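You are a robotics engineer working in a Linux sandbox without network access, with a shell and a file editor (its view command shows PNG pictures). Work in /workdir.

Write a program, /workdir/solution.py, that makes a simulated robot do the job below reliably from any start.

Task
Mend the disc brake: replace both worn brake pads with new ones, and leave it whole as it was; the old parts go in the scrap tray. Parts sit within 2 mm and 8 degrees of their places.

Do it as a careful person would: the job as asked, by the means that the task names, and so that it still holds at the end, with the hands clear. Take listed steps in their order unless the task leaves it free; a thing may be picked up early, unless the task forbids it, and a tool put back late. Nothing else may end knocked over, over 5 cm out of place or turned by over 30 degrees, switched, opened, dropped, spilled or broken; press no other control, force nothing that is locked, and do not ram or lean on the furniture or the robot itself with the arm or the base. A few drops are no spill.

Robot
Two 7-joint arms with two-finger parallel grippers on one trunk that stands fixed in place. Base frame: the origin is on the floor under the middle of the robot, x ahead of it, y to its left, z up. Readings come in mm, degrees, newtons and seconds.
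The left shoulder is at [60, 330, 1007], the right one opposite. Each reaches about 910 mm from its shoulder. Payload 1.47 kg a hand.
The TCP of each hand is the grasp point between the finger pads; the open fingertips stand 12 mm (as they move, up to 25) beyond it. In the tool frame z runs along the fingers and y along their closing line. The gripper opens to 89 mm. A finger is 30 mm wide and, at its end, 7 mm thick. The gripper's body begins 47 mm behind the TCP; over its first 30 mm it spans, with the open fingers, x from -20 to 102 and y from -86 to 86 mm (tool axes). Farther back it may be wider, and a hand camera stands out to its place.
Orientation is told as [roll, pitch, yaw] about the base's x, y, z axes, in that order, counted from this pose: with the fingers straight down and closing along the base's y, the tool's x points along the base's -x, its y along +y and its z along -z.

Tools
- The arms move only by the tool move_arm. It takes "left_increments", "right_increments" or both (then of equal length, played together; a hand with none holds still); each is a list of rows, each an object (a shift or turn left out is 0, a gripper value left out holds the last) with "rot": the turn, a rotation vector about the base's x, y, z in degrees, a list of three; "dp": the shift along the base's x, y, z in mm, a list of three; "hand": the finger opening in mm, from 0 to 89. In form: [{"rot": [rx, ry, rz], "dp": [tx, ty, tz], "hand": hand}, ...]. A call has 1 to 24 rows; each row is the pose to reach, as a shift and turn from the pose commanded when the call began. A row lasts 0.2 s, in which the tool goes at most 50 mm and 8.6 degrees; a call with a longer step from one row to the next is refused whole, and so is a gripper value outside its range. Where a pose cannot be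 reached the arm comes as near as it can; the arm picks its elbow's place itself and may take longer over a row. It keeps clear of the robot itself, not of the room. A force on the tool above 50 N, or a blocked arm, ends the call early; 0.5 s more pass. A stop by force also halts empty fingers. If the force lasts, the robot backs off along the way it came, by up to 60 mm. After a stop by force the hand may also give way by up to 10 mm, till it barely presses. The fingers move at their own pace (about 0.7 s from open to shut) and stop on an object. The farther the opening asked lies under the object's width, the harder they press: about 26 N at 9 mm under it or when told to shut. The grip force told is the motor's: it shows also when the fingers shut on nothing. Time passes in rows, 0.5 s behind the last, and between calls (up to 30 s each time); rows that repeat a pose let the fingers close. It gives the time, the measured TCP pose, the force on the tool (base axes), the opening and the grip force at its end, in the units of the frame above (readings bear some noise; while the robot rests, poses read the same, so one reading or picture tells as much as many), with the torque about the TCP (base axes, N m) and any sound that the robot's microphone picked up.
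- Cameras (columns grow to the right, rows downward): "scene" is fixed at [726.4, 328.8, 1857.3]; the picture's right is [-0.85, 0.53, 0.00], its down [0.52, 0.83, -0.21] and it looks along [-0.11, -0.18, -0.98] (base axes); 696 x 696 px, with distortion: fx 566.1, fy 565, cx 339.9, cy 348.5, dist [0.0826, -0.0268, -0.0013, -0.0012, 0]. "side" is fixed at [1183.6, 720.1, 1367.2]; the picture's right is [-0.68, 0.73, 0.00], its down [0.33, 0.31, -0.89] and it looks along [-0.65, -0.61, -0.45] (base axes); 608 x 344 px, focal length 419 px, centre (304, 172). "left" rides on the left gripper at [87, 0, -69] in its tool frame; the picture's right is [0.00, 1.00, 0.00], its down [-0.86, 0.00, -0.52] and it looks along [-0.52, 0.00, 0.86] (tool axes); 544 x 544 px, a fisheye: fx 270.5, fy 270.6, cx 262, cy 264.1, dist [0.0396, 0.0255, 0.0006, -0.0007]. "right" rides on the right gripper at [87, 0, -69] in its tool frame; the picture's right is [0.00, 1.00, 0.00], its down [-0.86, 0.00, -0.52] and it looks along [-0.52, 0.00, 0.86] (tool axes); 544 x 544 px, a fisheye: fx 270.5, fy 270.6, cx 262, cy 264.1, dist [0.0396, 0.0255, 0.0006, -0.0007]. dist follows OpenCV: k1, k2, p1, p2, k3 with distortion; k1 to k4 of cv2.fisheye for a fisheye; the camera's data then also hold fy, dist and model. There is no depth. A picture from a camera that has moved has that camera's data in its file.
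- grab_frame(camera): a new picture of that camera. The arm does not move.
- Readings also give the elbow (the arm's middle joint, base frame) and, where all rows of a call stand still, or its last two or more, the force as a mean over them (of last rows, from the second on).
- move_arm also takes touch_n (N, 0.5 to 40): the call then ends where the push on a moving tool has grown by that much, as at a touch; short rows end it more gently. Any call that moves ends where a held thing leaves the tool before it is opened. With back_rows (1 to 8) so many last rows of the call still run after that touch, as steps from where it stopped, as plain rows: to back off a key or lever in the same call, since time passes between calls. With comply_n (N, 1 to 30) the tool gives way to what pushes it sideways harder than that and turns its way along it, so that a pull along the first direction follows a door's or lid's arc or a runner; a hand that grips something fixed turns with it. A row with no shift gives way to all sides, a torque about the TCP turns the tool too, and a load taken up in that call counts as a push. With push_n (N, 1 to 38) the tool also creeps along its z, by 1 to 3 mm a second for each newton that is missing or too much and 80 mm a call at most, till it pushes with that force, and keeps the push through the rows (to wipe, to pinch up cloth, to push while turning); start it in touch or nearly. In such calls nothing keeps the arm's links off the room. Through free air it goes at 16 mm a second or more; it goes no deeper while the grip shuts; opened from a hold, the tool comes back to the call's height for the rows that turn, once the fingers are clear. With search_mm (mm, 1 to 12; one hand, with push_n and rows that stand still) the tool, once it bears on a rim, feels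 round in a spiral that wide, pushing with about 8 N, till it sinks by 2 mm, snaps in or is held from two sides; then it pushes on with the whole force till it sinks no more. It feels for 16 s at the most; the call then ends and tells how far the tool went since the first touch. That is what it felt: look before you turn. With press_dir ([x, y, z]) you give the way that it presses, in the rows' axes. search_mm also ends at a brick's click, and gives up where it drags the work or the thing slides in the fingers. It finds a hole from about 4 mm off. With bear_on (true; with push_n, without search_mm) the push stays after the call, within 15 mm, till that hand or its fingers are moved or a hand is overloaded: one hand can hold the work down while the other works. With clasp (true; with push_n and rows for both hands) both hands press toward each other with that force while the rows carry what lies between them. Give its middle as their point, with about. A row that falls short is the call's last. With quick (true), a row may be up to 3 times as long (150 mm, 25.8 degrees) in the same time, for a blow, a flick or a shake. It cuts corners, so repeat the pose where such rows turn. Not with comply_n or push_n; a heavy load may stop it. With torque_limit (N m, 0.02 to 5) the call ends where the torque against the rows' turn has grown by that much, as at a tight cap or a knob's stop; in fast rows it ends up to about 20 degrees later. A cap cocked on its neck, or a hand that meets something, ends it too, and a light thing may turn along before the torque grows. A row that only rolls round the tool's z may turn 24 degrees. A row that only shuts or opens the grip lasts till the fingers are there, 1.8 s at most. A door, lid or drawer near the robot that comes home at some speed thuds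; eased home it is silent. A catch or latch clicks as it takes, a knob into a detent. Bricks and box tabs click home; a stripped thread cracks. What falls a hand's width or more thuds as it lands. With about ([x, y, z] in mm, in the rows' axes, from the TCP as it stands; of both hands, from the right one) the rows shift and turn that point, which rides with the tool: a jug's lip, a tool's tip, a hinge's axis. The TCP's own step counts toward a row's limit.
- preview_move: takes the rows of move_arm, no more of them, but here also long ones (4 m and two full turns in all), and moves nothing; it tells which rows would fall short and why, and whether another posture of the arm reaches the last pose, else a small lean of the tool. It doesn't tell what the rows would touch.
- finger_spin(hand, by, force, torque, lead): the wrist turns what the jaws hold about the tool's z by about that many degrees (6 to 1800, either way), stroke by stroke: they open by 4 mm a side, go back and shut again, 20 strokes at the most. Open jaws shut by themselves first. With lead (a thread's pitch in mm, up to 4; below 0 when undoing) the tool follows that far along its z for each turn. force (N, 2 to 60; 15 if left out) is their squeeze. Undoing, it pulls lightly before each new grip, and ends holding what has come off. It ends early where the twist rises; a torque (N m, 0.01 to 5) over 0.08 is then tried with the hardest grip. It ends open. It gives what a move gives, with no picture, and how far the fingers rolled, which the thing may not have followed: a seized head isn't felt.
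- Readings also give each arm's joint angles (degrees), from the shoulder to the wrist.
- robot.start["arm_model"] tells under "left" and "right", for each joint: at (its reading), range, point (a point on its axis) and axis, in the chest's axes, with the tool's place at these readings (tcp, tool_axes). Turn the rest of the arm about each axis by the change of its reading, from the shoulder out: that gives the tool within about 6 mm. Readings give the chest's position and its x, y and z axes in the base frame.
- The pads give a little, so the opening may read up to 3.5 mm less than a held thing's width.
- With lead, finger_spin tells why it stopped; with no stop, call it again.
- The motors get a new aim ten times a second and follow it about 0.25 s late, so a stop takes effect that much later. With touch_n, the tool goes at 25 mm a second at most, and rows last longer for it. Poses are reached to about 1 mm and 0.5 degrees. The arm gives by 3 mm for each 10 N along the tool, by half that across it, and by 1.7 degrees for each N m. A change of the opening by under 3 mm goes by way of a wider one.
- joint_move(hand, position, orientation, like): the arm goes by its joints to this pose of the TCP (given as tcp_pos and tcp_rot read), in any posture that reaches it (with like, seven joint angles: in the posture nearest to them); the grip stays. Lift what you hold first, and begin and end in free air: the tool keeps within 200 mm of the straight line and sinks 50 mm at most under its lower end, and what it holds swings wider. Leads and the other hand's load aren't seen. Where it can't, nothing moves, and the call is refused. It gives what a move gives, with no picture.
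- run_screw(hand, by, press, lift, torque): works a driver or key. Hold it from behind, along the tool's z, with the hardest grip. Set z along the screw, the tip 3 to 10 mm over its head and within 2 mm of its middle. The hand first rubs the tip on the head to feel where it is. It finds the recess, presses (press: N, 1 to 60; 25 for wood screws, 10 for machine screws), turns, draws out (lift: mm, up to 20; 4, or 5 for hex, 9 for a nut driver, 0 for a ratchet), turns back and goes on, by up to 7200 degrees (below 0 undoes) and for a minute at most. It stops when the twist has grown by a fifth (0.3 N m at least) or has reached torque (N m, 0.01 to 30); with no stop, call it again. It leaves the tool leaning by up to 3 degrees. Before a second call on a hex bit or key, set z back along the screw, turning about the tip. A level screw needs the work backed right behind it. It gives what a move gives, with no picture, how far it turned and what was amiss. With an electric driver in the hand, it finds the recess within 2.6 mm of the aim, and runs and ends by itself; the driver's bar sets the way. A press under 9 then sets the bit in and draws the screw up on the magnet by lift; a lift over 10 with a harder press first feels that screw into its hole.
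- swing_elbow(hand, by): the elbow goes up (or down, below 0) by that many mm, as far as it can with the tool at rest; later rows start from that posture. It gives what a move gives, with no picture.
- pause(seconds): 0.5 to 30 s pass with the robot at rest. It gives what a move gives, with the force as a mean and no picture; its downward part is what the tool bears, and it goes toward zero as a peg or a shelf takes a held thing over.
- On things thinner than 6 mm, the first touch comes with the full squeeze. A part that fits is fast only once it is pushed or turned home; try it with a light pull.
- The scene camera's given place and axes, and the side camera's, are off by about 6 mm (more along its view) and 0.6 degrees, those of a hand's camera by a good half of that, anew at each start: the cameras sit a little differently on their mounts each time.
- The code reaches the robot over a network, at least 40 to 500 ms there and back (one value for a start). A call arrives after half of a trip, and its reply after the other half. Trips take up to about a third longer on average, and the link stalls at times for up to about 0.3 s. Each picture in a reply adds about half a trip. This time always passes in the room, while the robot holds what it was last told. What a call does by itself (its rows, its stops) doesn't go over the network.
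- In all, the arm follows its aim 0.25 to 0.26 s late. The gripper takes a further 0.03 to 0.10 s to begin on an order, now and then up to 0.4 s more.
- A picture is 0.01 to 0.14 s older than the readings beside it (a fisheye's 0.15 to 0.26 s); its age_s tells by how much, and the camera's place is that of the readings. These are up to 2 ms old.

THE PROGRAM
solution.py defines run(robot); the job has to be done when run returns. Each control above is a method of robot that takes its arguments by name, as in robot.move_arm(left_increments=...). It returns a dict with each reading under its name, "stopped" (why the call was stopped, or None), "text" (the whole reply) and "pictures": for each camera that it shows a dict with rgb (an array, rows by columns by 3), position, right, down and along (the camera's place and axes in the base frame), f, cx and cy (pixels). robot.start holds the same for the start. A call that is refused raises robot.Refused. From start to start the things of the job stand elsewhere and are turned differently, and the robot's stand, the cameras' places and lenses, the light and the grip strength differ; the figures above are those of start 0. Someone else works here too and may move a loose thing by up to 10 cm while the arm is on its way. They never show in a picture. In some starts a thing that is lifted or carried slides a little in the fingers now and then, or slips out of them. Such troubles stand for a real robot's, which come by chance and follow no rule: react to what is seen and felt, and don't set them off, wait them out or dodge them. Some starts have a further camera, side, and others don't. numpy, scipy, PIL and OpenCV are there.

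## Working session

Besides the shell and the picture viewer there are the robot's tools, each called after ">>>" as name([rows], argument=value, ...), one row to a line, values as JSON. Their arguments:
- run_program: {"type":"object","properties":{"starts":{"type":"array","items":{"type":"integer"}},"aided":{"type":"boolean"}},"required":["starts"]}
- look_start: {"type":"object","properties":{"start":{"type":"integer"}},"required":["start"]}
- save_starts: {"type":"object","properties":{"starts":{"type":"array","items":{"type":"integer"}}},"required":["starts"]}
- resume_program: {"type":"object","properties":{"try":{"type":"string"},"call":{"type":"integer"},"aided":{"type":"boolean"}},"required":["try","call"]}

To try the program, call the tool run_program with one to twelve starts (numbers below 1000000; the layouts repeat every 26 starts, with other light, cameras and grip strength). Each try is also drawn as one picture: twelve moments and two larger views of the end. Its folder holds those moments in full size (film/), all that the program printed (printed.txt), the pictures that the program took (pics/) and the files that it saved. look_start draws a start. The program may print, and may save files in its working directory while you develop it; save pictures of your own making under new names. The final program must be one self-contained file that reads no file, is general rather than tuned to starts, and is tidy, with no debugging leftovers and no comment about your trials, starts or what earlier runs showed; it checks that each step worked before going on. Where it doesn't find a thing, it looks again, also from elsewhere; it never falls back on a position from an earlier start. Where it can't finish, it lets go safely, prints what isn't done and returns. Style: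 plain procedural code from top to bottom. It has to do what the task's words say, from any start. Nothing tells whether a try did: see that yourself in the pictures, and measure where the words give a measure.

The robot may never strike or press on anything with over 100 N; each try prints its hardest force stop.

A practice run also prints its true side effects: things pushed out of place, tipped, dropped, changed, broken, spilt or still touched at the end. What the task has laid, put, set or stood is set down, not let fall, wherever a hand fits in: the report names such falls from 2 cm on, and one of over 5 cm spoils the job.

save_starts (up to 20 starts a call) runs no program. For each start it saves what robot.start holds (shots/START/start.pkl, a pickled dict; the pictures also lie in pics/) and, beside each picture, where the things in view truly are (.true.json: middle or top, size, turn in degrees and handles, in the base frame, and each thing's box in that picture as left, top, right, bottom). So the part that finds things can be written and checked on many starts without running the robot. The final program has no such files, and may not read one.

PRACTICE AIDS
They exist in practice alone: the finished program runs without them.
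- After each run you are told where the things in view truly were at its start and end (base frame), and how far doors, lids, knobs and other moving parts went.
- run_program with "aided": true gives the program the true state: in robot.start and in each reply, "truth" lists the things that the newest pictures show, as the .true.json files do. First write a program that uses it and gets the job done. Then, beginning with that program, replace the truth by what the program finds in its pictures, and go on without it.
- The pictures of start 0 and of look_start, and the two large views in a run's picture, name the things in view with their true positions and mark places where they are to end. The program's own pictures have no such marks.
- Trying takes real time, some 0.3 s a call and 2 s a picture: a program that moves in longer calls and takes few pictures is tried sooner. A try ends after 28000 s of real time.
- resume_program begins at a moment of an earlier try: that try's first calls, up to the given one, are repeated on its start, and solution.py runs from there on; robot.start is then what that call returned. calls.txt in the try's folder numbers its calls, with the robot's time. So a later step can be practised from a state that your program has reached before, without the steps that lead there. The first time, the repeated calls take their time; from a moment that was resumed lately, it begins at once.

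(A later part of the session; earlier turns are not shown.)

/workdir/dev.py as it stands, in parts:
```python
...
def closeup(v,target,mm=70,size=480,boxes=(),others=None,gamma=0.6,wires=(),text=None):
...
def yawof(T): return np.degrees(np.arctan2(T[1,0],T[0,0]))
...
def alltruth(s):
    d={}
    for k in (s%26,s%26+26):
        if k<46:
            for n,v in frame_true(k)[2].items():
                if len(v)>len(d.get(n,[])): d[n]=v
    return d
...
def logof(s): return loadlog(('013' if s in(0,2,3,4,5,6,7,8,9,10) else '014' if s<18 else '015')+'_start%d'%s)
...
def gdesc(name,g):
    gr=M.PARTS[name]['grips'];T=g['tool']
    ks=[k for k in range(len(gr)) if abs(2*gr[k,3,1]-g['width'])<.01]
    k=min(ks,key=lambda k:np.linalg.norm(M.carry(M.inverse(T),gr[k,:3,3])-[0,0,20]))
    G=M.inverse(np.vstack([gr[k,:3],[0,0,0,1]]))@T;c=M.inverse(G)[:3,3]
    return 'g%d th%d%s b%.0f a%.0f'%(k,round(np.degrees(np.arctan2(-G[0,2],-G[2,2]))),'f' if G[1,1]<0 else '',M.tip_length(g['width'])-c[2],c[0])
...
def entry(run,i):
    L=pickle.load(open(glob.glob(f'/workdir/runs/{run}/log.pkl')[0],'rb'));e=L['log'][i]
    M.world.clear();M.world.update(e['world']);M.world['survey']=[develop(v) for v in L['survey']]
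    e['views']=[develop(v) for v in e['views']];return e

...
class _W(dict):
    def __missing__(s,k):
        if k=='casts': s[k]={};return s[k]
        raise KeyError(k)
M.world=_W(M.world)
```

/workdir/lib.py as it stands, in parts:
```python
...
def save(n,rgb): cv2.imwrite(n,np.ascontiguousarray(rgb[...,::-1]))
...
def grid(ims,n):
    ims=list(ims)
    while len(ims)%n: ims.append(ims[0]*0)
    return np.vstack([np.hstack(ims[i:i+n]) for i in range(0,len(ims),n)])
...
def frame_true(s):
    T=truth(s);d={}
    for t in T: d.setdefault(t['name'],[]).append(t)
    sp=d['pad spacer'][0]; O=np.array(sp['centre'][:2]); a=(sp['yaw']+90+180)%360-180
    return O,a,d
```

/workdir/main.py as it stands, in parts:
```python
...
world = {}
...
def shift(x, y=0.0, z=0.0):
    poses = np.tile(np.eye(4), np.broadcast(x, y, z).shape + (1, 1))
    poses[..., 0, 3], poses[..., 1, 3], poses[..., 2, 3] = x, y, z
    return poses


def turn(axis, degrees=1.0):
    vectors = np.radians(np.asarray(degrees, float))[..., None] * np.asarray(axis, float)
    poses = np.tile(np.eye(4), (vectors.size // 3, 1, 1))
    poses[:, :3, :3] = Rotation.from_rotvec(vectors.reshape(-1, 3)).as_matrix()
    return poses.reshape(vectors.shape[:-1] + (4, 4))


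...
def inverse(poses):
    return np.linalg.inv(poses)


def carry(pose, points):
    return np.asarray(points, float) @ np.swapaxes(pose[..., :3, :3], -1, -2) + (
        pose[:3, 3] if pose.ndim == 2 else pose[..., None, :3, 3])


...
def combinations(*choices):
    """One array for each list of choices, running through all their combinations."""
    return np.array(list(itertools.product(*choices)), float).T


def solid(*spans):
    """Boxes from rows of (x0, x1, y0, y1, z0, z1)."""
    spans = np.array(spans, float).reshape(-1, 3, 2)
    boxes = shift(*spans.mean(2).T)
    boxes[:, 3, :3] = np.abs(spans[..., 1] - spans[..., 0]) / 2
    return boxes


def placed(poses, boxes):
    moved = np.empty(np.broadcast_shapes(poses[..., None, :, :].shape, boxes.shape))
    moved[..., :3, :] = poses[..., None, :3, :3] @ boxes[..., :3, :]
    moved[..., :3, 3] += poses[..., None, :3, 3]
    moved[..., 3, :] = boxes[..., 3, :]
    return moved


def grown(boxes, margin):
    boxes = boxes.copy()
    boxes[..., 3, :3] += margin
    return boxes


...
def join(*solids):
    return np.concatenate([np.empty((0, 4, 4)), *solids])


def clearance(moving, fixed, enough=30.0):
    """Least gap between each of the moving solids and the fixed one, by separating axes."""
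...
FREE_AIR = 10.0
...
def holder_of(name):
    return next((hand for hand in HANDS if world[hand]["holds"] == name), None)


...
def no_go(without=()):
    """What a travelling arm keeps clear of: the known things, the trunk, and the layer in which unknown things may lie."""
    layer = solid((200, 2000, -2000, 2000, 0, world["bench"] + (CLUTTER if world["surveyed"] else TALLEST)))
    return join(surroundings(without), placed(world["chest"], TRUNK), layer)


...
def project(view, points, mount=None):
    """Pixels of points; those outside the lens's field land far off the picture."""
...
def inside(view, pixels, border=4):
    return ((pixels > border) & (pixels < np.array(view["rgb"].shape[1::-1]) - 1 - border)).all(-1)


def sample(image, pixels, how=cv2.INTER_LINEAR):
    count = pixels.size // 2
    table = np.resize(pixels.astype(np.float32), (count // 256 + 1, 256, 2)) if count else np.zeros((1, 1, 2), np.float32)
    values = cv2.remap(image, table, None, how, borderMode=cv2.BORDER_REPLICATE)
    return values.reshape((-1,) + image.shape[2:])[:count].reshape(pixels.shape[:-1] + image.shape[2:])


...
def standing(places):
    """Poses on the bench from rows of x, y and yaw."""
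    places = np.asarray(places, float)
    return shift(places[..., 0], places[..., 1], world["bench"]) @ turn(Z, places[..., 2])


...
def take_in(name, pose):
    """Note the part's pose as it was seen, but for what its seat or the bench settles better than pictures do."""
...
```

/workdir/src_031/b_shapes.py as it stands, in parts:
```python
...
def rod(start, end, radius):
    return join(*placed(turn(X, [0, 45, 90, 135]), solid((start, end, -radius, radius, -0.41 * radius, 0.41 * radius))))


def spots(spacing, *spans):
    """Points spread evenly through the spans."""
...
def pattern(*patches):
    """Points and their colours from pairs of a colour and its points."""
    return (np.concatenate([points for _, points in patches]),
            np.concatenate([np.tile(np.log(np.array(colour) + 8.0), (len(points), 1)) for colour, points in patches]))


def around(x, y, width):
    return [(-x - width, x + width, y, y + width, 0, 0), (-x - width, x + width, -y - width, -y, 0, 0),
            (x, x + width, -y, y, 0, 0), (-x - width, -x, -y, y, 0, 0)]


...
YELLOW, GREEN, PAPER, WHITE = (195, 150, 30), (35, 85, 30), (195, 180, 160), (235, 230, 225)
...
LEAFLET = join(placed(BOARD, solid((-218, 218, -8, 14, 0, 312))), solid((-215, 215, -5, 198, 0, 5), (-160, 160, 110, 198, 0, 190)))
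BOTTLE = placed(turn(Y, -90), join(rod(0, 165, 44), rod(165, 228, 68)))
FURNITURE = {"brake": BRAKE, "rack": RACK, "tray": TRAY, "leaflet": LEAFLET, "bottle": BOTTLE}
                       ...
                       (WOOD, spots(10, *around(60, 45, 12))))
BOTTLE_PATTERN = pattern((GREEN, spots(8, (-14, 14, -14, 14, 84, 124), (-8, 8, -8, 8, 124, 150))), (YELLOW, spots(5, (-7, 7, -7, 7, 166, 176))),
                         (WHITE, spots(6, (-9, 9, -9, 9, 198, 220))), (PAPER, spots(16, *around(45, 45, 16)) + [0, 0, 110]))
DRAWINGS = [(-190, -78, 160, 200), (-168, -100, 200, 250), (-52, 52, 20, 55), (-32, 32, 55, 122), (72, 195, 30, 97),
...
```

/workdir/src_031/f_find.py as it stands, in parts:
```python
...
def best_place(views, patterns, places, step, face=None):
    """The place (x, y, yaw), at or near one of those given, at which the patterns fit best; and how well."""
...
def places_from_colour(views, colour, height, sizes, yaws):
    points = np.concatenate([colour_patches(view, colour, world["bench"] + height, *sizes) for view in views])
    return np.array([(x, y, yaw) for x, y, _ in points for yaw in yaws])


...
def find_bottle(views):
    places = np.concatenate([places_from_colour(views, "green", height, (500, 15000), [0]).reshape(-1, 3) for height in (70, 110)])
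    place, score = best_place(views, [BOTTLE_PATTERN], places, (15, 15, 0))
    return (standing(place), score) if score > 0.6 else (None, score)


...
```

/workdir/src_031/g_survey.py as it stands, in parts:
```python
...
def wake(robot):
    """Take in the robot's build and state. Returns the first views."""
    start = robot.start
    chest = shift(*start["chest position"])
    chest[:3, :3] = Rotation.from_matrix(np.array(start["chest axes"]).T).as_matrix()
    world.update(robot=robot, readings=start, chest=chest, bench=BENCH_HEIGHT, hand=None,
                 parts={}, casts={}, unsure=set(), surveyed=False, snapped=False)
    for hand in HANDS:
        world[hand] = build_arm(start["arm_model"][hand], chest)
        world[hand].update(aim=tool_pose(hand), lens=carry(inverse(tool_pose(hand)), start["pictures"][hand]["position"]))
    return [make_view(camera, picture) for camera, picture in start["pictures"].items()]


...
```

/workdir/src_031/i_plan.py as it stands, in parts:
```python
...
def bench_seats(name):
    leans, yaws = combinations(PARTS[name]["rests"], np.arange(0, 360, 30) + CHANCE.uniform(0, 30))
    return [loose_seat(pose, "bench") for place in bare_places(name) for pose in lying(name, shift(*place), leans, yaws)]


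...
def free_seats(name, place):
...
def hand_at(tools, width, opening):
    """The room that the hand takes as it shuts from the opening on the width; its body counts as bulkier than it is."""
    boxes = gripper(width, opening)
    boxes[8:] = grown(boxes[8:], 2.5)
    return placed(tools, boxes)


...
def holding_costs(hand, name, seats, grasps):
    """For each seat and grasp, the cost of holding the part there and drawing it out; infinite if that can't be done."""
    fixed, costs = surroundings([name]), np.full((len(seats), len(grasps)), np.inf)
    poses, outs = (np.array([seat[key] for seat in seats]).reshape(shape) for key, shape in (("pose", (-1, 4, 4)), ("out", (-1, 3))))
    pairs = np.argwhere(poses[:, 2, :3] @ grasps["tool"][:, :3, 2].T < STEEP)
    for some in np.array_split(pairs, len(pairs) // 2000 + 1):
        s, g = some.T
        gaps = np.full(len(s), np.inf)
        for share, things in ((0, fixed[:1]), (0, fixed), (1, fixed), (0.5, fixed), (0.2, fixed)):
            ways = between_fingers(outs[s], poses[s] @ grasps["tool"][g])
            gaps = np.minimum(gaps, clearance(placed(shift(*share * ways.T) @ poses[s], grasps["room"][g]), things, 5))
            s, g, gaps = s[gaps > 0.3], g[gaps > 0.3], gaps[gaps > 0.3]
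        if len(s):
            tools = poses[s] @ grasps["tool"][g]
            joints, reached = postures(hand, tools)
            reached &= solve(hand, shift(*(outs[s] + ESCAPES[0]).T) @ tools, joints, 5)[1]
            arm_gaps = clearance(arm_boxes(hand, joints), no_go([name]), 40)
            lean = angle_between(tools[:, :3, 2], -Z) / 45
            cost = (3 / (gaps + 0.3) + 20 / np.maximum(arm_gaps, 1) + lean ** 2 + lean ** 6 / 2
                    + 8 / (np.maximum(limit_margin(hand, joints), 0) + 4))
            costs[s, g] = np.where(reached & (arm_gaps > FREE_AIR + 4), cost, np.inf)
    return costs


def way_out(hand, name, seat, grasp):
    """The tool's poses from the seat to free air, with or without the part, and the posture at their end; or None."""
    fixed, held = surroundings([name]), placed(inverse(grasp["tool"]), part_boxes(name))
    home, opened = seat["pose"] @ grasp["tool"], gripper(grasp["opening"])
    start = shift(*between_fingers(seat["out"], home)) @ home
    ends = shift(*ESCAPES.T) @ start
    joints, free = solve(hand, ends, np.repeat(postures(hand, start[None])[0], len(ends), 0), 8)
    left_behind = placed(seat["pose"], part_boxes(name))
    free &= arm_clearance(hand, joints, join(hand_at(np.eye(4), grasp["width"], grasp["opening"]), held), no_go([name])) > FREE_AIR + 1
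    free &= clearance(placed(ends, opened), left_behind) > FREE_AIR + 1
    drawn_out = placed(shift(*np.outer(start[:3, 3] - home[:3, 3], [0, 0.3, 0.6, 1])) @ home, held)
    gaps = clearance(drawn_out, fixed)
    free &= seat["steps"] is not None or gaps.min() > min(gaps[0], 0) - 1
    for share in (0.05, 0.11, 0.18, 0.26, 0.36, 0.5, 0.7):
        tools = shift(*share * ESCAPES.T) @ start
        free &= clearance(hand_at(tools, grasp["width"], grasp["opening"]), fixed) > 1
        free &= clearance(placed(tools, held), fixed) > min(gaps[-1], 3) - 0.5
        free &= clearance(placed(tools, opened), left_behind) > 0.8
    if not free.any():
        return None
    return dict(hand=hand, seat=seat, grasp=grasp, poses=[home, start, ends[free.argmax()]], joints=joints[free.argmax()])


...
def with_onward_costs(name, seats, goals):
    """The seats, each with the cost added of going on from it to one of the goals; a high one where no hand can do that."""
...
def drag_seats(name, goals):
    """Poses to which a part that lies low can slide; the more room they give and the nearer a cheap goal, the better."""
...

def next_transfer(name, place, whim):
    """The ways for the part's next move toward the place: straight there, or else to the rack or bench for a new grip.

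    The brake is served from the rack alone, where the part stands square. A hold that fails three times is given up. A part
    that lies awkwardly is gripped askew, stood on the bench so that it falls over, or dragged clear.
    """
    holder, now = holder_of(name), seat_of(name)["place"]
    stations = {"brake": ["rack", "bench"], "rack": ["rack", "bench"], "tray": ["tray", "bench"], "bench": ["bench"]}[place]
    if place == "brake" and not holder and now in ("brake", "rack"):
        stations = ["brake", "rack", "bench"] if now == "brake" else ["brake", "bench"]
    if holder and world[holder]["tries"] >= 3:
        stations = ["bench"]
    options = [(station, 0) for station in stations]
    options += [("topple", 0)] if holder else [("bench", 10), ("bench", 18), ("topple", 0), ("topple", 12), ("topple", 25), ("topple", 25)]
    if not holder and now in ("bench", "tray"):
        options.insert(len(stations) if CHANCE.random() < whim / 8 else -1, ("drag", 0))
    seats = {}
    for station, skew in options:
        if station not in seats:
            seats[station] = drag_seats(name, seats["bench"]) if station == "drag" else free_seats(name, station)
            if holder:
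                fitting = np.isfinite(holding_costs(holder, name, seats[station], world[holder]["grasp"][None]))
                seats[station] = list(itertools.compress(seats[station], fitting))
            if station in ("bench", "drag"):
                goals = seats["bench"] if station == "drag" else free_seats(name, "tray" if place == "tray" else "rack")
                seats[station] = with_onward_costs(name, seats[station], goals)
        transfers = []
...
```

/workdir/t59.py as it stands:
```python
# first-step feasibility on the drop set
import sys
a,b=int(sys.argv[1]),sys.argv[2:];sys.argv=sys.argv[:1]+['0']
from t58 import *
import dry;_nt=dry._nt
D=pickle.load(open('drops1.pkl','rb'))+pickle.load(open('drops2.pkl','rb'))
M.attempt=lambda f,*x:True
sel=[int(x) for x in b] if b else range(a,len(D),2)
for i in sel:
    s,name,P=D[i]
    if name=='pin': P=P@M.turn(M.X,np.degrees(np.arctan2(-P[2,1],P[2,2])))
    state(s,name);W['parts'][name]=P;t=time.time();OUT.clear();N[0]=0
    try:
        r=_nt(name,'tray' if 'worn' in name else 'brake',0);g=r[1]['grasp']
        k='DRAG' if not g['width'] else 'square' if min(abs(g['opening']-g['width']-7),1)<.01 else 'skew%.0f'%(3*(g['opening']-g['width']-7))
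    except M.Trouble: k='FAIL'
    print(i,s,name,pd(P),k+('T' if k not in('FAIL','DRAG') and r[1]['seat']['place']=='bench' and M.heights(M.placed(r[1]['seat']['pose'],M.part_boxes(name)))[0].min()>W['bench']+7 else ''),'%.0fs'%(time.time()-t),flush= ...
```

View /workdir/v/a.png

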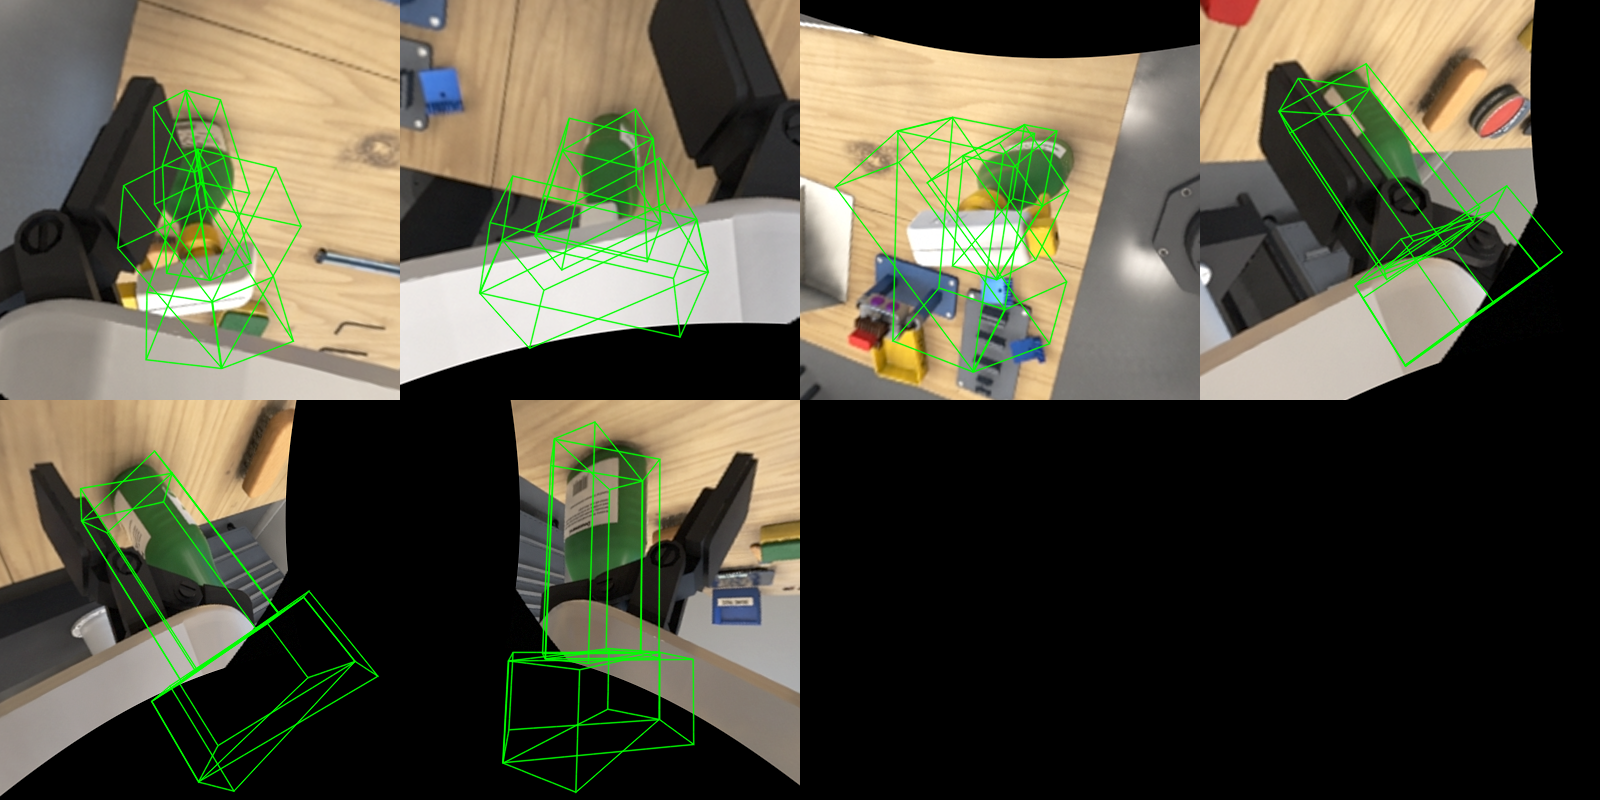

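```bash
cd /workdir; cat > t67.py <<'E'
from dev import *
import sys
W=M.world
for s in (0,2,4,14):
    L=logof(s);print(s,[ (k,[v['camera'] for v in vs]) for k,vs in L.items() if k not in('world','truth')])
ims=[]
for s in (0,2,4,11,16,17):
    L=logof(s);t=alltruth(s)['spray bottle'][0];B=M.shift(*t['centre'][:2],820.)@M.turn(M.Z,t['yaw'])@M.shift(13.)
    model=M.solid((-38,38,-27,27,0,110),(-28,28,-21,21,110,150),(-50,18,-16,16,150,195),(-63,37,-14,14,195,225))
    for v in L['over']:
        c=M.carry(B,[0,0,120.]);px=M.project(v,c)
        if M.inside(v,px,40) and M.sample(v['free'],M.project(v,M.carry(B,[[0,0,210.],[0,0,80]]))).min()>0 and v['camera']!='scene': ims.append(closeup(v,c,300,400,wires=[M.placed(B,model)],gamma=.8))
print(len(ims));save('v/a.png',grid(ims[:8],4))
E
python3 t67.py
```

```text
0 [('start', ['scene', 'right', 'left', 'side']), ('over', ['scene', 'right', 'right']), ('cal', ['right', 'right', 'right', 'right', 'right']), ('pad0', ['right', 'right', 'right']), ('pad1', ['right', 'right', 'right'])]
2 [('start', ['scene', 'right', 'left', 'side']), ('over', ['scene', 'right', 'right']), ('cal', ['right', 'right', 'right', 'right', 'right']), ('pad0', ['right', 'right', 'right']), ('pad1', ['right', 'right', 'right'])]
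4 [('start', ['scene', 'right', 'left', 'side']), ('over', ['scene', 'right', 'right']), ('cal', ['right', 'right', 'right', 'right', 'right']), ('pad0', ['right', 'right', 'right']), ('pad1', ['right', 'right', 'right'])]
14 [('start', ['scene', 'right', 'left', 'side']), ('over', ['scene', 'right', 'right']), ('cal', ['right', 'right', 'right', 'right', 'right']), ('pad0', ['right', 'right', 'right']), ('pad1', ['right', 'right', 'right'])]
5
```

View /workdir/v/a.png

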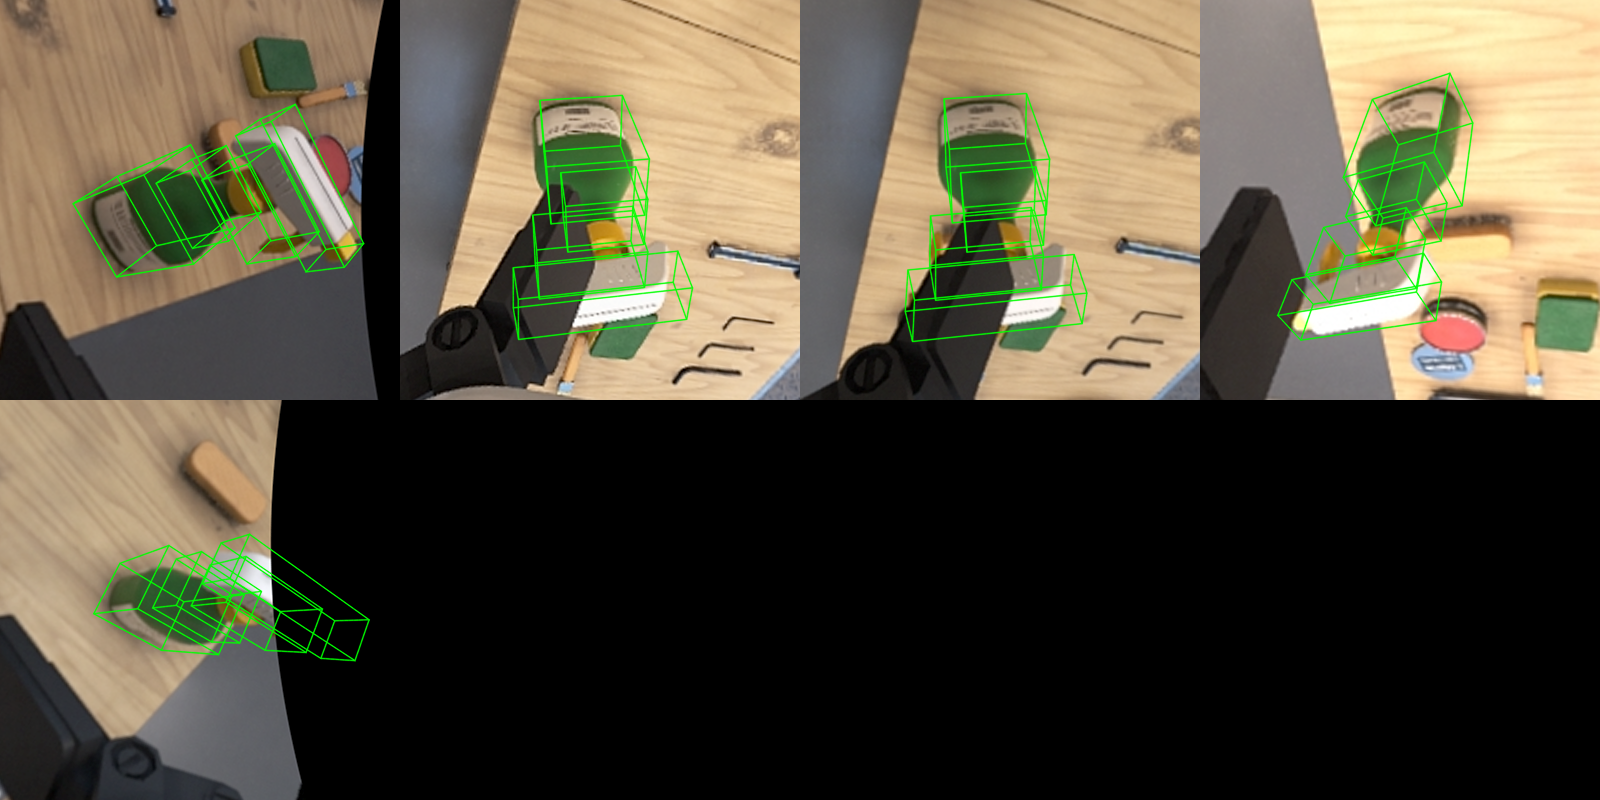

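```bash
cd /workdir; python3 - <<'E'
def sub(p,a,b):
    s=open(p).read();assert s.count(a)==1,(p,a,s.count(a));open(p,'w').write(s.replace(a,b))
sub('src/b_shapes.py','''BOTTLE = placed(turn(Y, -90), join(rod(0, 165, 44), rod(165, 228, 68)))''','''BOTTLE = solid((-44, 44, -33, 33, 0, 150), (-68, 48, -28, 28, 150, 228))''')
sub('src/b_shapes.py','''BOTTLE_PATTERN = pattern((GREEN, spots(8, (-14, 14, -14, 14, 84, 124), (-8, 8, -8, 8, 124, 150))), (YELLOW, spots(5, (-7, 7, -7, 7, 166, 176))),
                         (WHITE, spots(6, (-9, 9, -9, 9, 198, 220))), (PAPER, spots(16, *around(45, 45, 16)) + [0, 0, 110]))''','''BOTTLE_PATTERN = pattern((GREEN, spots(8, (-20, 20, -12, 12, 84, 124), (-8, 8, -8, 8, 124, 150))),
                         (YELLOW, spots(5, (-7, 7, -7, 7, 166, 176), (-57, -47, -5, 5, 208, 218))),
                         (WHITE, spots(6, (-39, 27, -6, 6, 206, 222))), (PAPER, spots(16, *around(48, 40, 16)) + [0, 0, 110]))''')
sub('src/f_find.py','''    places = np.concatenate([places_from_colour(views, "green", height, (500, 15000), [0]).reshape(-1, 3) for height in (70, 110)])
    place, score = best_place(views, [BOTTLE_PATTERN], places, (15, 15, 0))''','''    places = [places_from_colour(views, "green", height, (500, 15000), range(0, 360, 30)).reshape(-1, 3) for height in (70, 110)]
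    place, score = best_place(views, [BOTTLE_PATTERN], np.concatenate(places), (15, 15, 20))''')
E
./mk.sh; cat > t68.py <<'E'
from dev import *
import sys,time
W=M.world
for s in range(int(sys.argv[1]),26,2):
    L=logof(s);d=alltruth(s);t0=time.time()
    O,a,_=frame_true(s);B=M.shift(*O,820.)@M.turn(M.Z,a)
    if 'spray bottle' in d: t=d['spray bottle'][0];T=M.shift(*t['centre'][:2],820.)@M.turn(M.Z,t['yaw'])@M.shift(10.);rel=M.inverse(B)@T
    else: T=B@rel
    out=[]
    for V in (L['start']+L['over'],[v for v in L['start']+L['over'] if v['camera']!='side'],[v for v in L['start']+L['over'] if v['camera']=='scene'],L['over'][1:]):
        P,sc=M.find_bottle(V)
        out.append('none %.2f'%sc if P is None else '%s %4.0f %.2f'%((M.inverse(T)@P)[:2,3].round(),yawof(M.inverse(T)@P),sc))
    print(s,' | '.join(out),'%.0fs'%(time.time()-t0),flush=True)
E
export OMP_NUM_THREADS=1; (python3 t68.py 0 > out/a 2>&1 &); python3 t68.py 1 > out/b 2>&1; sleep 8; cat out/a out/b
```

```text
0 [ 6. -1.]  101 1.13 | [9. 7.]  165 0.96 | [  8. -23.] -161 0.95 | [-4. 11.]   10 0.95 1s
2 [ 3. 10.]  178 1.24 | [4. 7.]  161 1.15 | [32.  7.]  145 0.92 | [ 0. 13.]   48 0.86 1s
4 [-2.  8.]  177 1.23 | [2. 7.]  174 1.12 | [2. 7.]  177 1.11 | none 0.46 1s
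6 [ 7. 14.]   -1 1.46 | [11. 15.]  165 1.37 | [15. 14.]  154 1.02 | [ 6. 12.]  -81 1.05 1s
8 [-0. 16.] -121 1.40 | [ 2. 18.] -122 1.31 | [-0. 23.] -132 1.12 | [12. 14.] -134 0.96 1s
10 [13. 13.]  175 1.18 | [11. 17.]  152 1.09 | [22.  8.]  104 0.83 | [-1. 12.]    5 0.89 1s
12 [11.  1.]  178 1.36 | [9. 1.]  179 1.27 | [13. -1.]  175 1.05 | [ 2. 13.]  170 1.09 1s
14 [ 1. 11.] -173 1.43 | [-1. 14.] -159 1.39 | [-4. 15.] -180 1.12 | [-1. 11.]    3 1.09 1s
16 [4. 4.] -174 1.30 | [10.  9.] -147 1.25 | none 0.51 | [ 5. 12.]  170 0.89 1s
18 [2. 8.]    3 1.25 | [13.  8.]  -10 1.18 | [-2. 16.]  141 0.89 | [15.  7.] -127 1.03 1s
20 [ 4. 11.]    4 1.17 | [ 8. 12.]  134 1.06 | none 0.48 | [ 9. 11.]  134 0.82 1s
22 [ 2. 17.] -142 0.88 | [ 114. -224.]  180 0.66 | none 0.29 | [ 114. -224.]  180 0.66 1s
24 [ 0. 11.]    8 1.32 | [ 1. 11.]  -81 1.24 | [41. 25.] -148 0.83 | [-5. 20.]   20 0.93 1s
1 [-0. 15.]    7 1.23 | [ 0. 16.]   10 1.15 | [33. 11.] -145 0.76 | [-4. 12.]    9 0.93 1s
3 [-4.  5.]    7 1.40 | [-4.  5.]    7 1.31 | [6. 6.]  165 1.03 | none 0.57 1s
5 [ 1. -6.] -173 1.44 | [-1. -4.]  141 1.37 | [-11. -12.]    7 1.15 | [3. 9.] -110 0.86 1s
7 [ 1. 12.]    6 1.25 | [ 5. 10.] -131 1.17 | [37. -5.] -119 0.69 | [ 5. 10.] -131 1.11 1s
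9 [-4. 11.]    9 1.26 | [ 0. 12.]    7 1.12 | [39. 20.]  160 0.69 | [-2. 13.]   10 1.12 1s
11 [6. 6.]  172 1.21 | [ 5. 16.]  164 1.18 | [ 3. 14.]  165 1.00 | [ 5. 11.] -105 0.84 1s
13 [11. 11.] -177 1.23 | [11. 11.] -176 1.11 | none 0.00 | [11. 11.]  170 1.05 1s
15 [3. 6.]   -5 1.20 | [3. 6.]   -5 1.08 | [5. 5.]   -3 0.82 | [27. -3.]    7 0.69 1s
17 [ 7. 10.]  177 1.07 | [ 8. 13.]  164 0.95 | none 0.49 | [10. 12.]  167 0.87 1s
19 [8. 7.] -154 1.12 | [ 4. 11.] -114 0.99 | [30. 15.] -143 0.74 | [ 6. 13.] -105 0.84 1s
21 [-0. 12.]    3 1.21 | [ 4. 11.] -179 1.07 | [22. 11.]  177 0.95 | none 0.32 1s
23 [6. 2.] -179 1.40 | [7. 4.]  149 1.33 | [10.  1.]  178 1.08 | [-3.  8.]    2 0.95 1s
25 [ 9. 11.]  177 1.38 | [ 9. 14.]  174 1.35 | [11. 13.]  175 1.05 | [-4. 11.]    7 1.12 1s
```

```bash
cd /workdir; cat > t68.py <<'E'
from dev import *
import sys,time
W=M.world;pattern,spots,around=M.pattern,M.spots,M.around
BODY=pattern((M.GREEN, spots(8, (-14, 14, -14, 14, 84, 124), (-8, 8, -8, 8, 124, 150))), (M.YELLOW, spots(5, (-7, 7, -7, 7, 166, 176))),(M.WHITE, spots(6, (-9, 9, -9, 9, 198, 220))), (M.PAPER, spots(16, *around(45, 45, 16)) + [0, 0, 110]))
HEAD=pattern((M.WHITE,spots(6,(-42,30,-8,8,216,222))),(M.YELLOW,spots(5,(-59,-49,-5,5,208,218))),((130,110,80),spots(9,*around(54,26,14))+[-10,0,215]))
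def fb(views):
    places = np.concatenate([M.places_from_colour(views, "green", height, (500, 15000), [0]).reshape(-1, 3) for height in (70, 110)])
    place, score = M.best_place(views, [BODY], places, (15, 15, 0))
    if score<.6: return None,score
    p,s=M.best_place(views,[HEAD],place+M.combinations(range(-20,21,10),range(-20,21,10),range(0,360,20)).T,(5,5,10))
    return M.standing(p),s
for s in range(int(sys.argv[1]),26,2):
    L=logof(s);d=alltruth(s);t0=time.time()
    O,a,_=frame_true(s);B=M.shift(*O,820.)@M.turn(M.Z,a)
    if 'spray bottle' in d: t=d['spray bottle'][0];T=M.shift(*t['centre'][:2],820.)@M.turn(M.Z,t['yaw'])@M.shift(10.);rel=M.inverse(B)@T
    else: T=B@rel
    out=[]
    for V in (L['start']+L['over'],[v for v in L['start']+L['over'] if v['camera']!='side'],[v for v in L['start']+L['over'] if v['camera']=='scene'],L['over'][1:]):
        P,sc=fb(V)
        out.append('none %.2f'%sc if P is None else '%s %4.0f %.2f'%((M.inverse(T)@P)[:2,3].round(),yawof(M.inverse(T)@P),sc))
    print(s,' | '.join(out),'%.0fs'%(time.time()-t0),flush=True)
E
export OMP_NUM_THREADS=1; (python3 t68.py 0 > out/a 2>&1 &); python3 t68.py 1 > out/b 2>&1; sleep 8; cat out/a out/b
```

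```text
0 [ -6. -10.]   -1 1.00 | [ -6. -11.]   -1 1.00 | [ 6. 21.]  109 0.56 | [-4. -9.]   -7 0.74 1s
2 [-9.  3.]   -6 0.77 | [-9.  2.]   -6 0.76 | [9. 4.] -173 0.61 | [ 3. -5.]  -82 0.70 1s
4 [ -9. -12.]  -11 0.86 | [-10. -11.]  -11 0.84 | [ -9. -12.]  -11 0.84 | none 0.47 1s
6 [ 12. -19.]   -7 0.74 | [-6. -2.]   -1 0.71 | [-19. -11.] -141 0.71 | [-5. -4.]   -4 0.71 1s
8 [26. 22.] -110 0.89 | [26. 22.] -110 0.89 | [26. 21.] -110 0.87 | [-9. -4.]   -5 0.69 1s
10 [28. 31.] -107 0.72 | [28. 30.] -107 0.72 | [ 6. -2.] -158 0.43 | [-2.  5.] -125 0.67 1s
12 [-13. -12.] -154 0.92 | [-13. -14.] -153 0.91 | [-13. -13.] -154 0.91 | [-2. -2.]   -6 0.81 1s
14 [-11.   4.]    8 0.82 | [-11.   4.]    9 0.81 | [-25.  -3.] -136 0.79 | [-10.  -8.]   -6 0.79 1s
16 [ -5. -11.]  -14 0.77 | [-4. -4.]   -6 0.77 | none 0.52 | [-5.  4.] -127 0.67 1s
18 [ -3. -13.]  -16 0.77 | [47. 13.] -108 0.68 | [-1.  9.]  179 0.45 | [48. 14.] -108 0.68 1s
20 [-1. -7.]   -9 0.78 | [-1. -8.]   -9 0.77 | none 0.49 | [ -6. -15.] -130 0.54 1s
22 [-7.  2.] -115 0.60 | [ 126. -247.] -112 0.36 | none 0.31 | [ 126. -247.] -112 0.36 1s
24 [-1. -8.]   -7 0.94 | [-1. -8.]   -7 0.94 | [21. 18.] -175 0.60 | [-0. -6.]   -8 0.77 1s
1 [-4. -6.]   -9 0.78 | [-3. -6.]   -8 0.77 | [12. 13.]  178 0.61 | [-3. -6.]   -9 0.74 1s
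3 [-4. -3.]   -0 1.02 | [-4. -3.]   -0 1.01 | [-6. -5.]    2 0.79 | none 0.59 1s
5 [-26. -22.] -145 0.84 | [-12. -28.]   -7 0.84 | [-12. -26.]   -4 0.84 | [ 9. -3.]  -74 0.72 1s
7 [38. 18.] -113 0.70 | [38. 17.] -111 0.70 | [34. 28.]  114 0.35 | [38. 18.] -112 0.70 1s
9 [-4. -5.]   -2 1.02 | [-3. -5.]   -6 0.95 | none 0.57 | [-3. -5.]   -6 0.95 1s
11 [-25.   3.] -157 0.86 | [-25.   2.] -156 0.87 | [-25.   2.] -156 0.87 | [18. -0.]  -70 0.69 1s
13 [ 9. -1.] -119 0.76 | [ 9. -1.] -119 0.76 | none 0.00 | [10. -3.] -125 0.73 1s
15 [-0. -6.]   -5 0.82 | [-0. -4.]   -4 0.81 | [ 1. -3.] -174 0.68 | [14. -2.] -166 0.50 1s
17 [ -7. -13.] -133 0.66 | [ -5. -15.] -131 0.53 | none 0.53 | [-13.  -9.] -140 0.51 1s
19 [16. -1.]  -73 0.71 | [ 5. -1.]  -84 0.72 | [ 5. 19.]  164 0.39 | [12. -2.]  -77 0.72 1s
21 [-1.  3.]   -4 0.81 | [ 3. -0.]  -36 0.71 | [ 40. -15.]  -49 0.67 | none 0.39 1s
23 [-4. -7.]    2 0.97 | [-4. -7.]    2 0.96 | [ -3. -20.]  -13 0.85 | [-7. -6.]   -1 0.82 1s
25 [-4.  0.]    0 1.12 | [-4.  0.]    0 1.12 | [-5.  4.]    6 0.85 | [-4. -5.]   -6 0.94 1s
```

```bash
cd /workdir; cp src_031/b_shapes.py src_031/f_find.py src/; python3 - <<'E'
def sub(p,a,b):
    s=open(p).read();assert s.count(a)==1,(p,a,s.count(a));open(p,'w').write(s.replace(a,b))
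p='src/i_plan.py'
sub(p,'grown(boxes[8:], 2.5)','grown(boxes[8:], world["margin"] / 4)')
sub(p,'reached & (arm_gaps > FREE_AIR + 4)','reached & (arm_gaps > world["margin"] + 4)')
sub(p,'no_go([name])) > FREE_AIR + 1\n    free &= clearance(placed(ends','no_go([name])) > 6 + world["margin"] / 2\n    free &= clearance(placed(ends')
s=open(p).read()
i=s.index('def next_transfer(')
s=s[:i]+'''def transfer_to(name, place, station, skew, whim):
    """The cheaper hand's ways to take the part and put it at the station, on its way to the place; or None."""
    holder = holder_of(name)
    seats = drag_seats(name, with_onward_costs(name, bench_seats(name), place)) if station == "drag" else free_seats(name, station)
'''+'XXX'+s[i:]
s=s[:s.index('def transfer_to(')]+s[s.index('XXX')+3:]
open(p,'w').write(s)
sub(p,'''    seats = {}
    for station, skew in options:
        if station not in seats:''','''    for world["margin"], (station, skew) in itertools.product((FREE_AIR, 0.0), options):
        if (station, skew) == options[0]:
            seats = {}
        if station not in seats:''')
sub('src/g_survey.py','casts={}, unsure=set(),','casts={}, margin=FREE_AIR, unsure=set(),')
s=open('dev.py').read().replace("if k=='casts': s[k]={};return s[k]","if k=='casts': s[k]={};return s[k]\n        if k=='margin': return 10.");open('dev.py','w').write(s)
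E
./mk.sh; cat > t63.py <<'E'
from dev import *
import time,sys
W=M.world
for a in sys.argv[1:]:
  run,i=a.split(':');e=entry(run,int(i));n=e['name'];M.take_in(n,e['pose'])
  for whim in (0,2):
    t=time.time()
    try:
        a,b=M.next_transfer(n,'brake',whim);print(i,W['margin'],b['seat']['place'],b['hand'],gdesc(n,b['grasp']) if b['grasp']['width'] else 'DRAG',b['grasp']['opening']-b['grasp']['width'],time.time()-t)
    except M.Trouble as x: print(i,x,time.time()-t)
E
export OMP_NUM_THREADS=1; (python3 t63.py 029_start105:22 029_start105:33 > out/a 2>&1 &); python3 t63.py 031_start141:22 031_start141:19; sleep 20; cat out/a
```

```text
22 0.0 bench right g5 th-71f b4 a3 10.333333333333336 26.060463666915894
22 0.0 bench right g6 th-73f b1 a-0 10.333333333333336 24.531584978103638
19 0.0 bench right g6 th-70f b1 a-0 10.333333333333336 25.26988697052002
19 0.0 bench right g6 th-70f b-2 a-3 10.333333333333336 24.630789041519165
```

```bash
cd /workdir; cat out/a; F=($(grep FAIL base_drops.txt | cut -d' ' -f1 | sort -n)); echo ${#F[@]}; A=(); B=(); for i in "${!F[@]}"; do if (( i % 2 )); then A+=(${F[$i]}); else B+=(${F[$i]}); fi; done; export OMP_NUM_THREADS=1; sed -i "s/'%.0fs'%(time.time()-t),flush=True)/'m%.0f'%W['margin'],'%.0fs'%(time.time()-t),flush=True)/" t59.py; (timeout 1500 python3 t59.py 0 ${A[@]} > out/fa 2>&1 &); timeout 570 python3 t59.py 0 ${B[@]} > out/fb 2>&1; cat out/fa out/fb | awk '{print $(NF-2),$(NF-1)}' | sort | uniq -c; grep -h FAIL out/fa out/fb
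```

```text
57
      4 DRAG m0
     14 FAIL m0
      2 skew10 m0
      5 skew12T m10
      2 skew25T m0
      3 skew25T m10
     27 squareT m10
45 24 pin [18. 42. 20.] x[-0. -0.  1.] z[0.4 0.9 0. ] FAIL m0 7s
86 5 pin [-110.    5.    9.] x[ 0.7  0.7 -0. ] z[0. 0. 1.] FAIL m0 9s
140 8 spacer [ -54. -175.   16.] x[-0.5  0.  -0.8] z[-0.2  1.   0.1] FAIL m0 17s
151 21 second new pad [-61. -19.   3.] x[-0.2  0.   1. ] z[0.9 0.3 0.2] FAIL m0 59s
240 12 spacer [-40. -69.   9.] x[ 0.  -0.6 -0.8] z[-1.  -0.2  0.1] FAIL m0 16s
257 11 pin [11. 58. 20.] x[-0. -0.  1.] z[0.3 1.  0. ] FAIL m0 7s
98 8 pin [ 23. -31.  20.] x[-0. -0.  1.] z[1.  0.3 0. ] FAIL m0 10s
111 5 second new pad [-145.   38.   18.] x[ 0.  -0.1 -1. ] z[ 0.8  0.6 -0. ] FAIL m0 37s
134 12 pin [33. 18. 13.] x[ 0.6  0.8 -0.3] z[0.2 0.2 1. ] FAIL m0 10s
165 5 spacer [  8. 106.   5.] x[ 0. -0. -1.] z[ 0.8 -0.6  0. ] FAIL m0 16s
316 24 pin [-108.  -44.    9.] x[-0.5  0.8 -0.1] z[-0.   0.1  1. ] FAIL m0 6s
322 12 pin [-136.  -22.   10.] x[ 0.4 -0.9 -0.1] z[ 0.  -0.1  1. ] FAIL m0 9s
381 12 second new pad [-99.  -5.  19.] x[-0.4  0.   0.9] z[-0.9  0.1 -0.4] FAIL m0 40s
417 10 pin [  2. -27.  94.] x[-0.9  0.4 -0.1] z[-0.1  0.   1. ] FAIL m0 11s
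```

```bash
cd /workdir; cat out/a; sed -n 5,42p runs/031_start141/printed.txt | cut -c1-150; echo; sed -n 12,45p runs/031_start139/printed.txt | cut -c1-170
```

```text
22 0.0 bench right g0 th-93 b1 a-3 15.333333333333336 41.06629538536072
22 10.0 bench left g0 th-92 b3 a-3 15.333333333333336 18.954183101654053
33 there is no way to move the first new pad 39.30580973625183
33 0.0 bench left g0 th-89 b2 a-6 15.333333333333336 40.26202464103699
  77.0 PLAN first new pad -> rack right g0 th45f b1 a-10 [ -39.99 -124.98    8.3 ] x[-1.  0.  0.] z[0. 0. 1.] cpu0
  86.7   shows first new pad 0.84
  93.7    slide [  54.24 -146.39   33.12] err [ 1.03 -0.59 -0.28] F [-0.1  0.3  2.1] w 34.7 28.0  
  97.7 REFUSED [ 18.   3.  -1. 155. -20. -31.  32.] [ 26.  -8.   3. 138. -14.  25.  -2.] it found no way there; nothing moved
 105.2   hold first new pad [-0.1  0.5  0.8  1.6] lead [-0.3  0.5 -1. ] q1.03/1.03
 109.9    slide [ -70.22 -125.24   68.22] err [-0.43 -0.28 15.3 ] F [-0.8  0.1  0.9] w 34.7 28.0 3.5 T
 113.4    slide [ -70.12 -125.34   68.42] err [-0.33 -0.38 15.5 ] F [-0.5  0.4  0.6] w 34.7 27.8 3.75 T
 116.8    slide [ -70.12 -125.34   68.42] err [ 0.27 -0.38 15.5 ] F [-0.3 -0.5  0. ] w 34.7 27.6 4.0 T
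 120.0    slide [ -69.32 -125.34   71.12] err [-0.13 -0.38 18.2 ] F [ 0.1 -0.  -0.2] w 34.7 27.7 4.25 T
 124.5    slide [ -69.82 -125.04   68.02] err [-0.03 -0.08 15.1 ] F [-0.9 -0.1  0.6] w 34.7 27.9 4.5 T
 128.2    slide [ -70.72 -124.84   68.22] err [-0.32  0.12 15.3 ] F [-0.9 -0.3  0.8] w 34.7 28.1 4.75 T
 131.8    slide [ -69.62 -125.04   68.12] err [-0.43 -0.08 15.2 ] F [ 0.3 -0.5  0.7] w 34.7 27.6 5.0 T
 135.5    slide [ -71.02 -124.84   68.22] err [-0.02  0.12 15.3 ] F [ 0.1 -0.6  1.3] w 34.7 28.1 5.25 T
 139.3    slide [ -68.62 -124.94   68.12] err [-0.03  0.02 15.2 ] F [0.  0.6 0.6] w 34.1 28.1 5.5 T
 142.9    slide [ -72.02 -125.34   68.32] err [-0.43 -0.37 15.4 ] F [ 0.2 -0.5  0.9] w 34.1 27.8 5.75 T
 146.7    slide [ -68.52 -125.14   67.92] err [-0.53 -0.18 15.  ] F [ 0.7 -0.2  1.1] w 34.1 28.2 6.0 T
 150.5    slide [ -72.42 -124.93   68.52] err [-0.23  0.03 15.6 ] F [ 0.1 -1.6  0.5] w 34.1 27.8 6.25 T
 154.5    slide [ -68.22 -125.14   68.42] err [-0.83 -0.18 15.5 ] F [-0.8  0.2  0.3] w 34.1 27.7 6.5 T
 156.7 Setback: the first new pad did not go into its place
 158.3 PLAN first new pad -> rack right g0 th45f b1 a-10 [ -39.99 -124.98    8.3 ] x[-1.  0.  0.] z[0. 0. 1.] cpu0
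 160.3   hold first new pad [-0.1  0.4  1.   2.2] lead [-0.5  0.4 -1.2] q1.03/1.04
         applied 1.4
 165.0    slide [ -71.82 -124.84   68.02] err [-0.69  0.13 15.03] F [-0.1 -0.4 -0.4] w 34.1 27.6 3.5 T
 168.7    slide [ -71.12 -124.64   68.32] err [ 0.01  0.32 15.33] F [0.5 0.3 0.2] w 34.1 28.1 3.75 T
 172.2    slide [ -72.32 -124.53   68.32] err [-0.59  0.43 15.33] F [-0.6 -0.8  1.5] w 34.1 28.0 4.0 T
 175.8    slide [ -70.42 -124.64   68.32] err [ 0.11  0.32 15.33] F [ 0.4 -0.2  0.1] w 34.1 27.7 4.25 T
 179.6    slide [ -71.22 -124.54   68.32] err [-0.09  0.42 15.33] F [0.  0.1 1.2] w 34.1 28.0 4.5 T
 183.3    slide [ -71.82 -125.04   68.42] err [-0.09 -0.07 15.43] F [-0.6  0.7  0.3] w 34.1 27.7 4.75 T
 186.9    slide [ -70.52 -124.94   68.12] err [ 0.01  0.02 15.13] F [ 0.1 -0.2  1.3] w 34.1 28.0 5.0 T
 190.5    slide [ -71.82 -124.84   68.42] err [ 0.51  0.13 15.43] F [ 0.1 -0.1  1.2] w 34.1 27.6 5.25 T
 194.2    slide [ -69.62 -125.04   68.42] err [ 0.31 -0.08 15.43] F [-0.7 -0.4  0.9] w 34.1 27.9 5.5 T
 198.2    slide [ -72.61 -124.23   68.22] err [ 0.31  0.73 15.23] F [-0.1  0.2  0.2] w 34.1 28.0 5.75 T
 202.1    slide [ -69.62 -124.84   68.12] err [-0.29  0.12 15.13] F [-0.  -0.4  0. ] w 34.1 27.9 6.0 T
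 206.0    slide [ -73.42 -125.03   67.12] err [ 0.11 -0.07 14.13] F [ 0.   0.  -0.2] w 34.1 27.2 6.25 T
 209.7    slide [ -68.52 -124.94   68.12] err [ 0.21  0.02 15.13] F [0.2 0.1 0. ] w 34.1 27.8 6.5 T
 211.9 Setback: the first new pad did not go into its place
 213.5 PLAN first new pad -> rack right g0 th47f b-1 a-10 [ -39.99 -124.98    8.3 ] x[-1.  0.  0.] z[0. 0. 1.] cpu0
 215.6   hold first new pad [ 0.   0.4 -0.3  4.4] lead [-2.9  0.4 -1. ] q1.11/1.17

 123.1   locate second new pad [ -41.   -124.2     8.31] x[-1.   -0.   -0.02] z[-0.02  0.    1.  ] q1.18 cpu3
 123.1 PLAN pin -> rack right g0 th0f b3 a10 [-132.96 -125.06   22.1 ] x[1. 0. 0.] z[0. 0. 1.] cpu0
 137.3    slide [-32.97  -0.14 116.72] err [ 0.53 -0.14 -0.36] F [1.5 1.5 0. ] w 10.8 27.7  
 139.7    slide [-74.57  -0.29 116.62] err [-1.07 -0.29 -0.46] F [0.1 1.  0.6] w 10.8 27.6 20  heard: pop
 143.5   hold pin [ 0.  -0.6 -1.1  0. ] lead [-0.   0.6  1.1] q0.71/0.71
 149.5    slide [-149.73 -125.19   44.22] err [-0.29 -0.13  3.2 ] F [-0.6 -0.1  0.5] w 10.8 28.0 3.5 T
 163.3   locate pin [-134.66 -124.77   22.06] x[ 1.   -0.    0.03] z[-0.03  0.    1.  ] q0.95 cpu10
 163.3 PLAN spacer -> rack right g0 th-15f b6 a-10 [   4.84 -125.04    8.1 ] x[1. 0. 0.] z[0. 0. 1.] cpu1
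 185.3    slide [  4.93  -0.49 140.52] err [ 0.21 -0.49  0.51] F [-0.2  0.2 -0.6] w 28.1 27.9  
 193.6   hold spacer [-0.2 -0.1 -1.4  1.6] lead [0.7 0.1 1. ] q1.24/1.25
 196.7    slide [   9.77 -124.6    98.82] err [ 0.01  0.45 26.8 ] F [-0.  -0.2 -0.3] w 15.7 0.0 3.5 stopped in row 3 (right hand): the held thing left the tool; the comma
 199.9 Setback: the spacer did not go into its place
 212.8   locate spacer [   5.51 -125.4     7.35] x[ 1.  0. -0.] z[0.   0.01 1.  ] q0.98 cpu3
 212.8 PLAN first worn pad -> tray right g0 th-15 b8 a7 [-116.49  182.18    5.13] x[ 0.01 -0.71 -0.71] z[ 0.01 -0.71  0.71] cpu2
 230.0    slide [ 12.73   0.3  125.82] err [0.34 0.3  0.87] F [-0.8 -0.2  0.3] w 34.1 27.6  
 238.5   hold first worn pad [ 0.3 -0.2  0.3  2.4] lead [-0.3  1.1  1.4] q0.89/0.89
 244.5    slide [-115.4   137.76   38.22] err [ 0.26  0.87 14.72] F [ 0.9 -0.5  0.7] w 34.1 27.6 2.5 T
 260.6   locate first worn pad [-115.51  187.54    5.04] x[ 0.   -0.33 -0.94] z[ 0.01 -0.94  0.33] q0.89 cpu3
 260.6 PLAN second worn pad -> tray right g0 th15 b8 a4 [-96.42 104.     4.  ] x[ 0.51 -0.49  0.71] z[-0.51  0.49  0.71] cpu3
 277.4    slide [-17.47  -0.36 121.62] err [ 0.19 -0.36 -0.62] F [ 0.2 -0.1  0.3] w 34.1 28.0  
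 281.0 REFUSED [33. 29. -0. 76. -9. 63. 36.] [ 54.  45.   0.  63. -30.  78. -74.] it found no way there; nothing moved
 285.9   hold second worn pad [  1.2  -0.1   2.1 -42.2] lead [ 10.6 -10.5  16.5] q0.64/0.78
         applied 22.3
 285.9 Setback: the second worn pad has slid in the fingers
 288.1 PLAN second worn pad -> tray right g0 th57 b3 a6 [-114.9    95.97    4.12] x[ 0.01 -0.5   0.87] z[-0.02  0.87  0.5 ] cpu0
 290.7   hold second worn pad [ 0.7  0.1 -0.7 -0.1] lead [0.  0.7 0.8] q0.81/0.81
 295.1    slide [-114.82  120.06   57.02] err [ 0.52  0.21 22.79] F [ 0.2 -0.8  0.3] w 34.1 27.6 2.5 T
 298.0 Setback: the second worn pad did not go into its place
 299.6 PLAN second worn pad -> tray right g0 th57 b3 a6 [-114.9    95.97    4.12] x[ 0.01 -0.5   0.87] z[-0.02  0.87  0.5 ] cpu0
 301.6   hold second worn pad [ 0.8  0.  -1.   0.1] lead [-0.   0.8  0.9] q0.89/0.93
 306.0    slide [-115.52  119.66   57.02] err [-0.18 -0.19 22.79] F [-0.  -0.3  0. ] w 34.1 27.9 2.5 T
 308.9 Setback: the second worn pad did not go into its place
 310.5 Setback: there is no way to move the second worn pad
 310.5 PLAN second worn pad -> bench right g0 th57 b3 a6 [109.95 -46.89  11.72] x[-0.85  0.13  0.51] z[0.52 0.17 0.83] cpu2
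```

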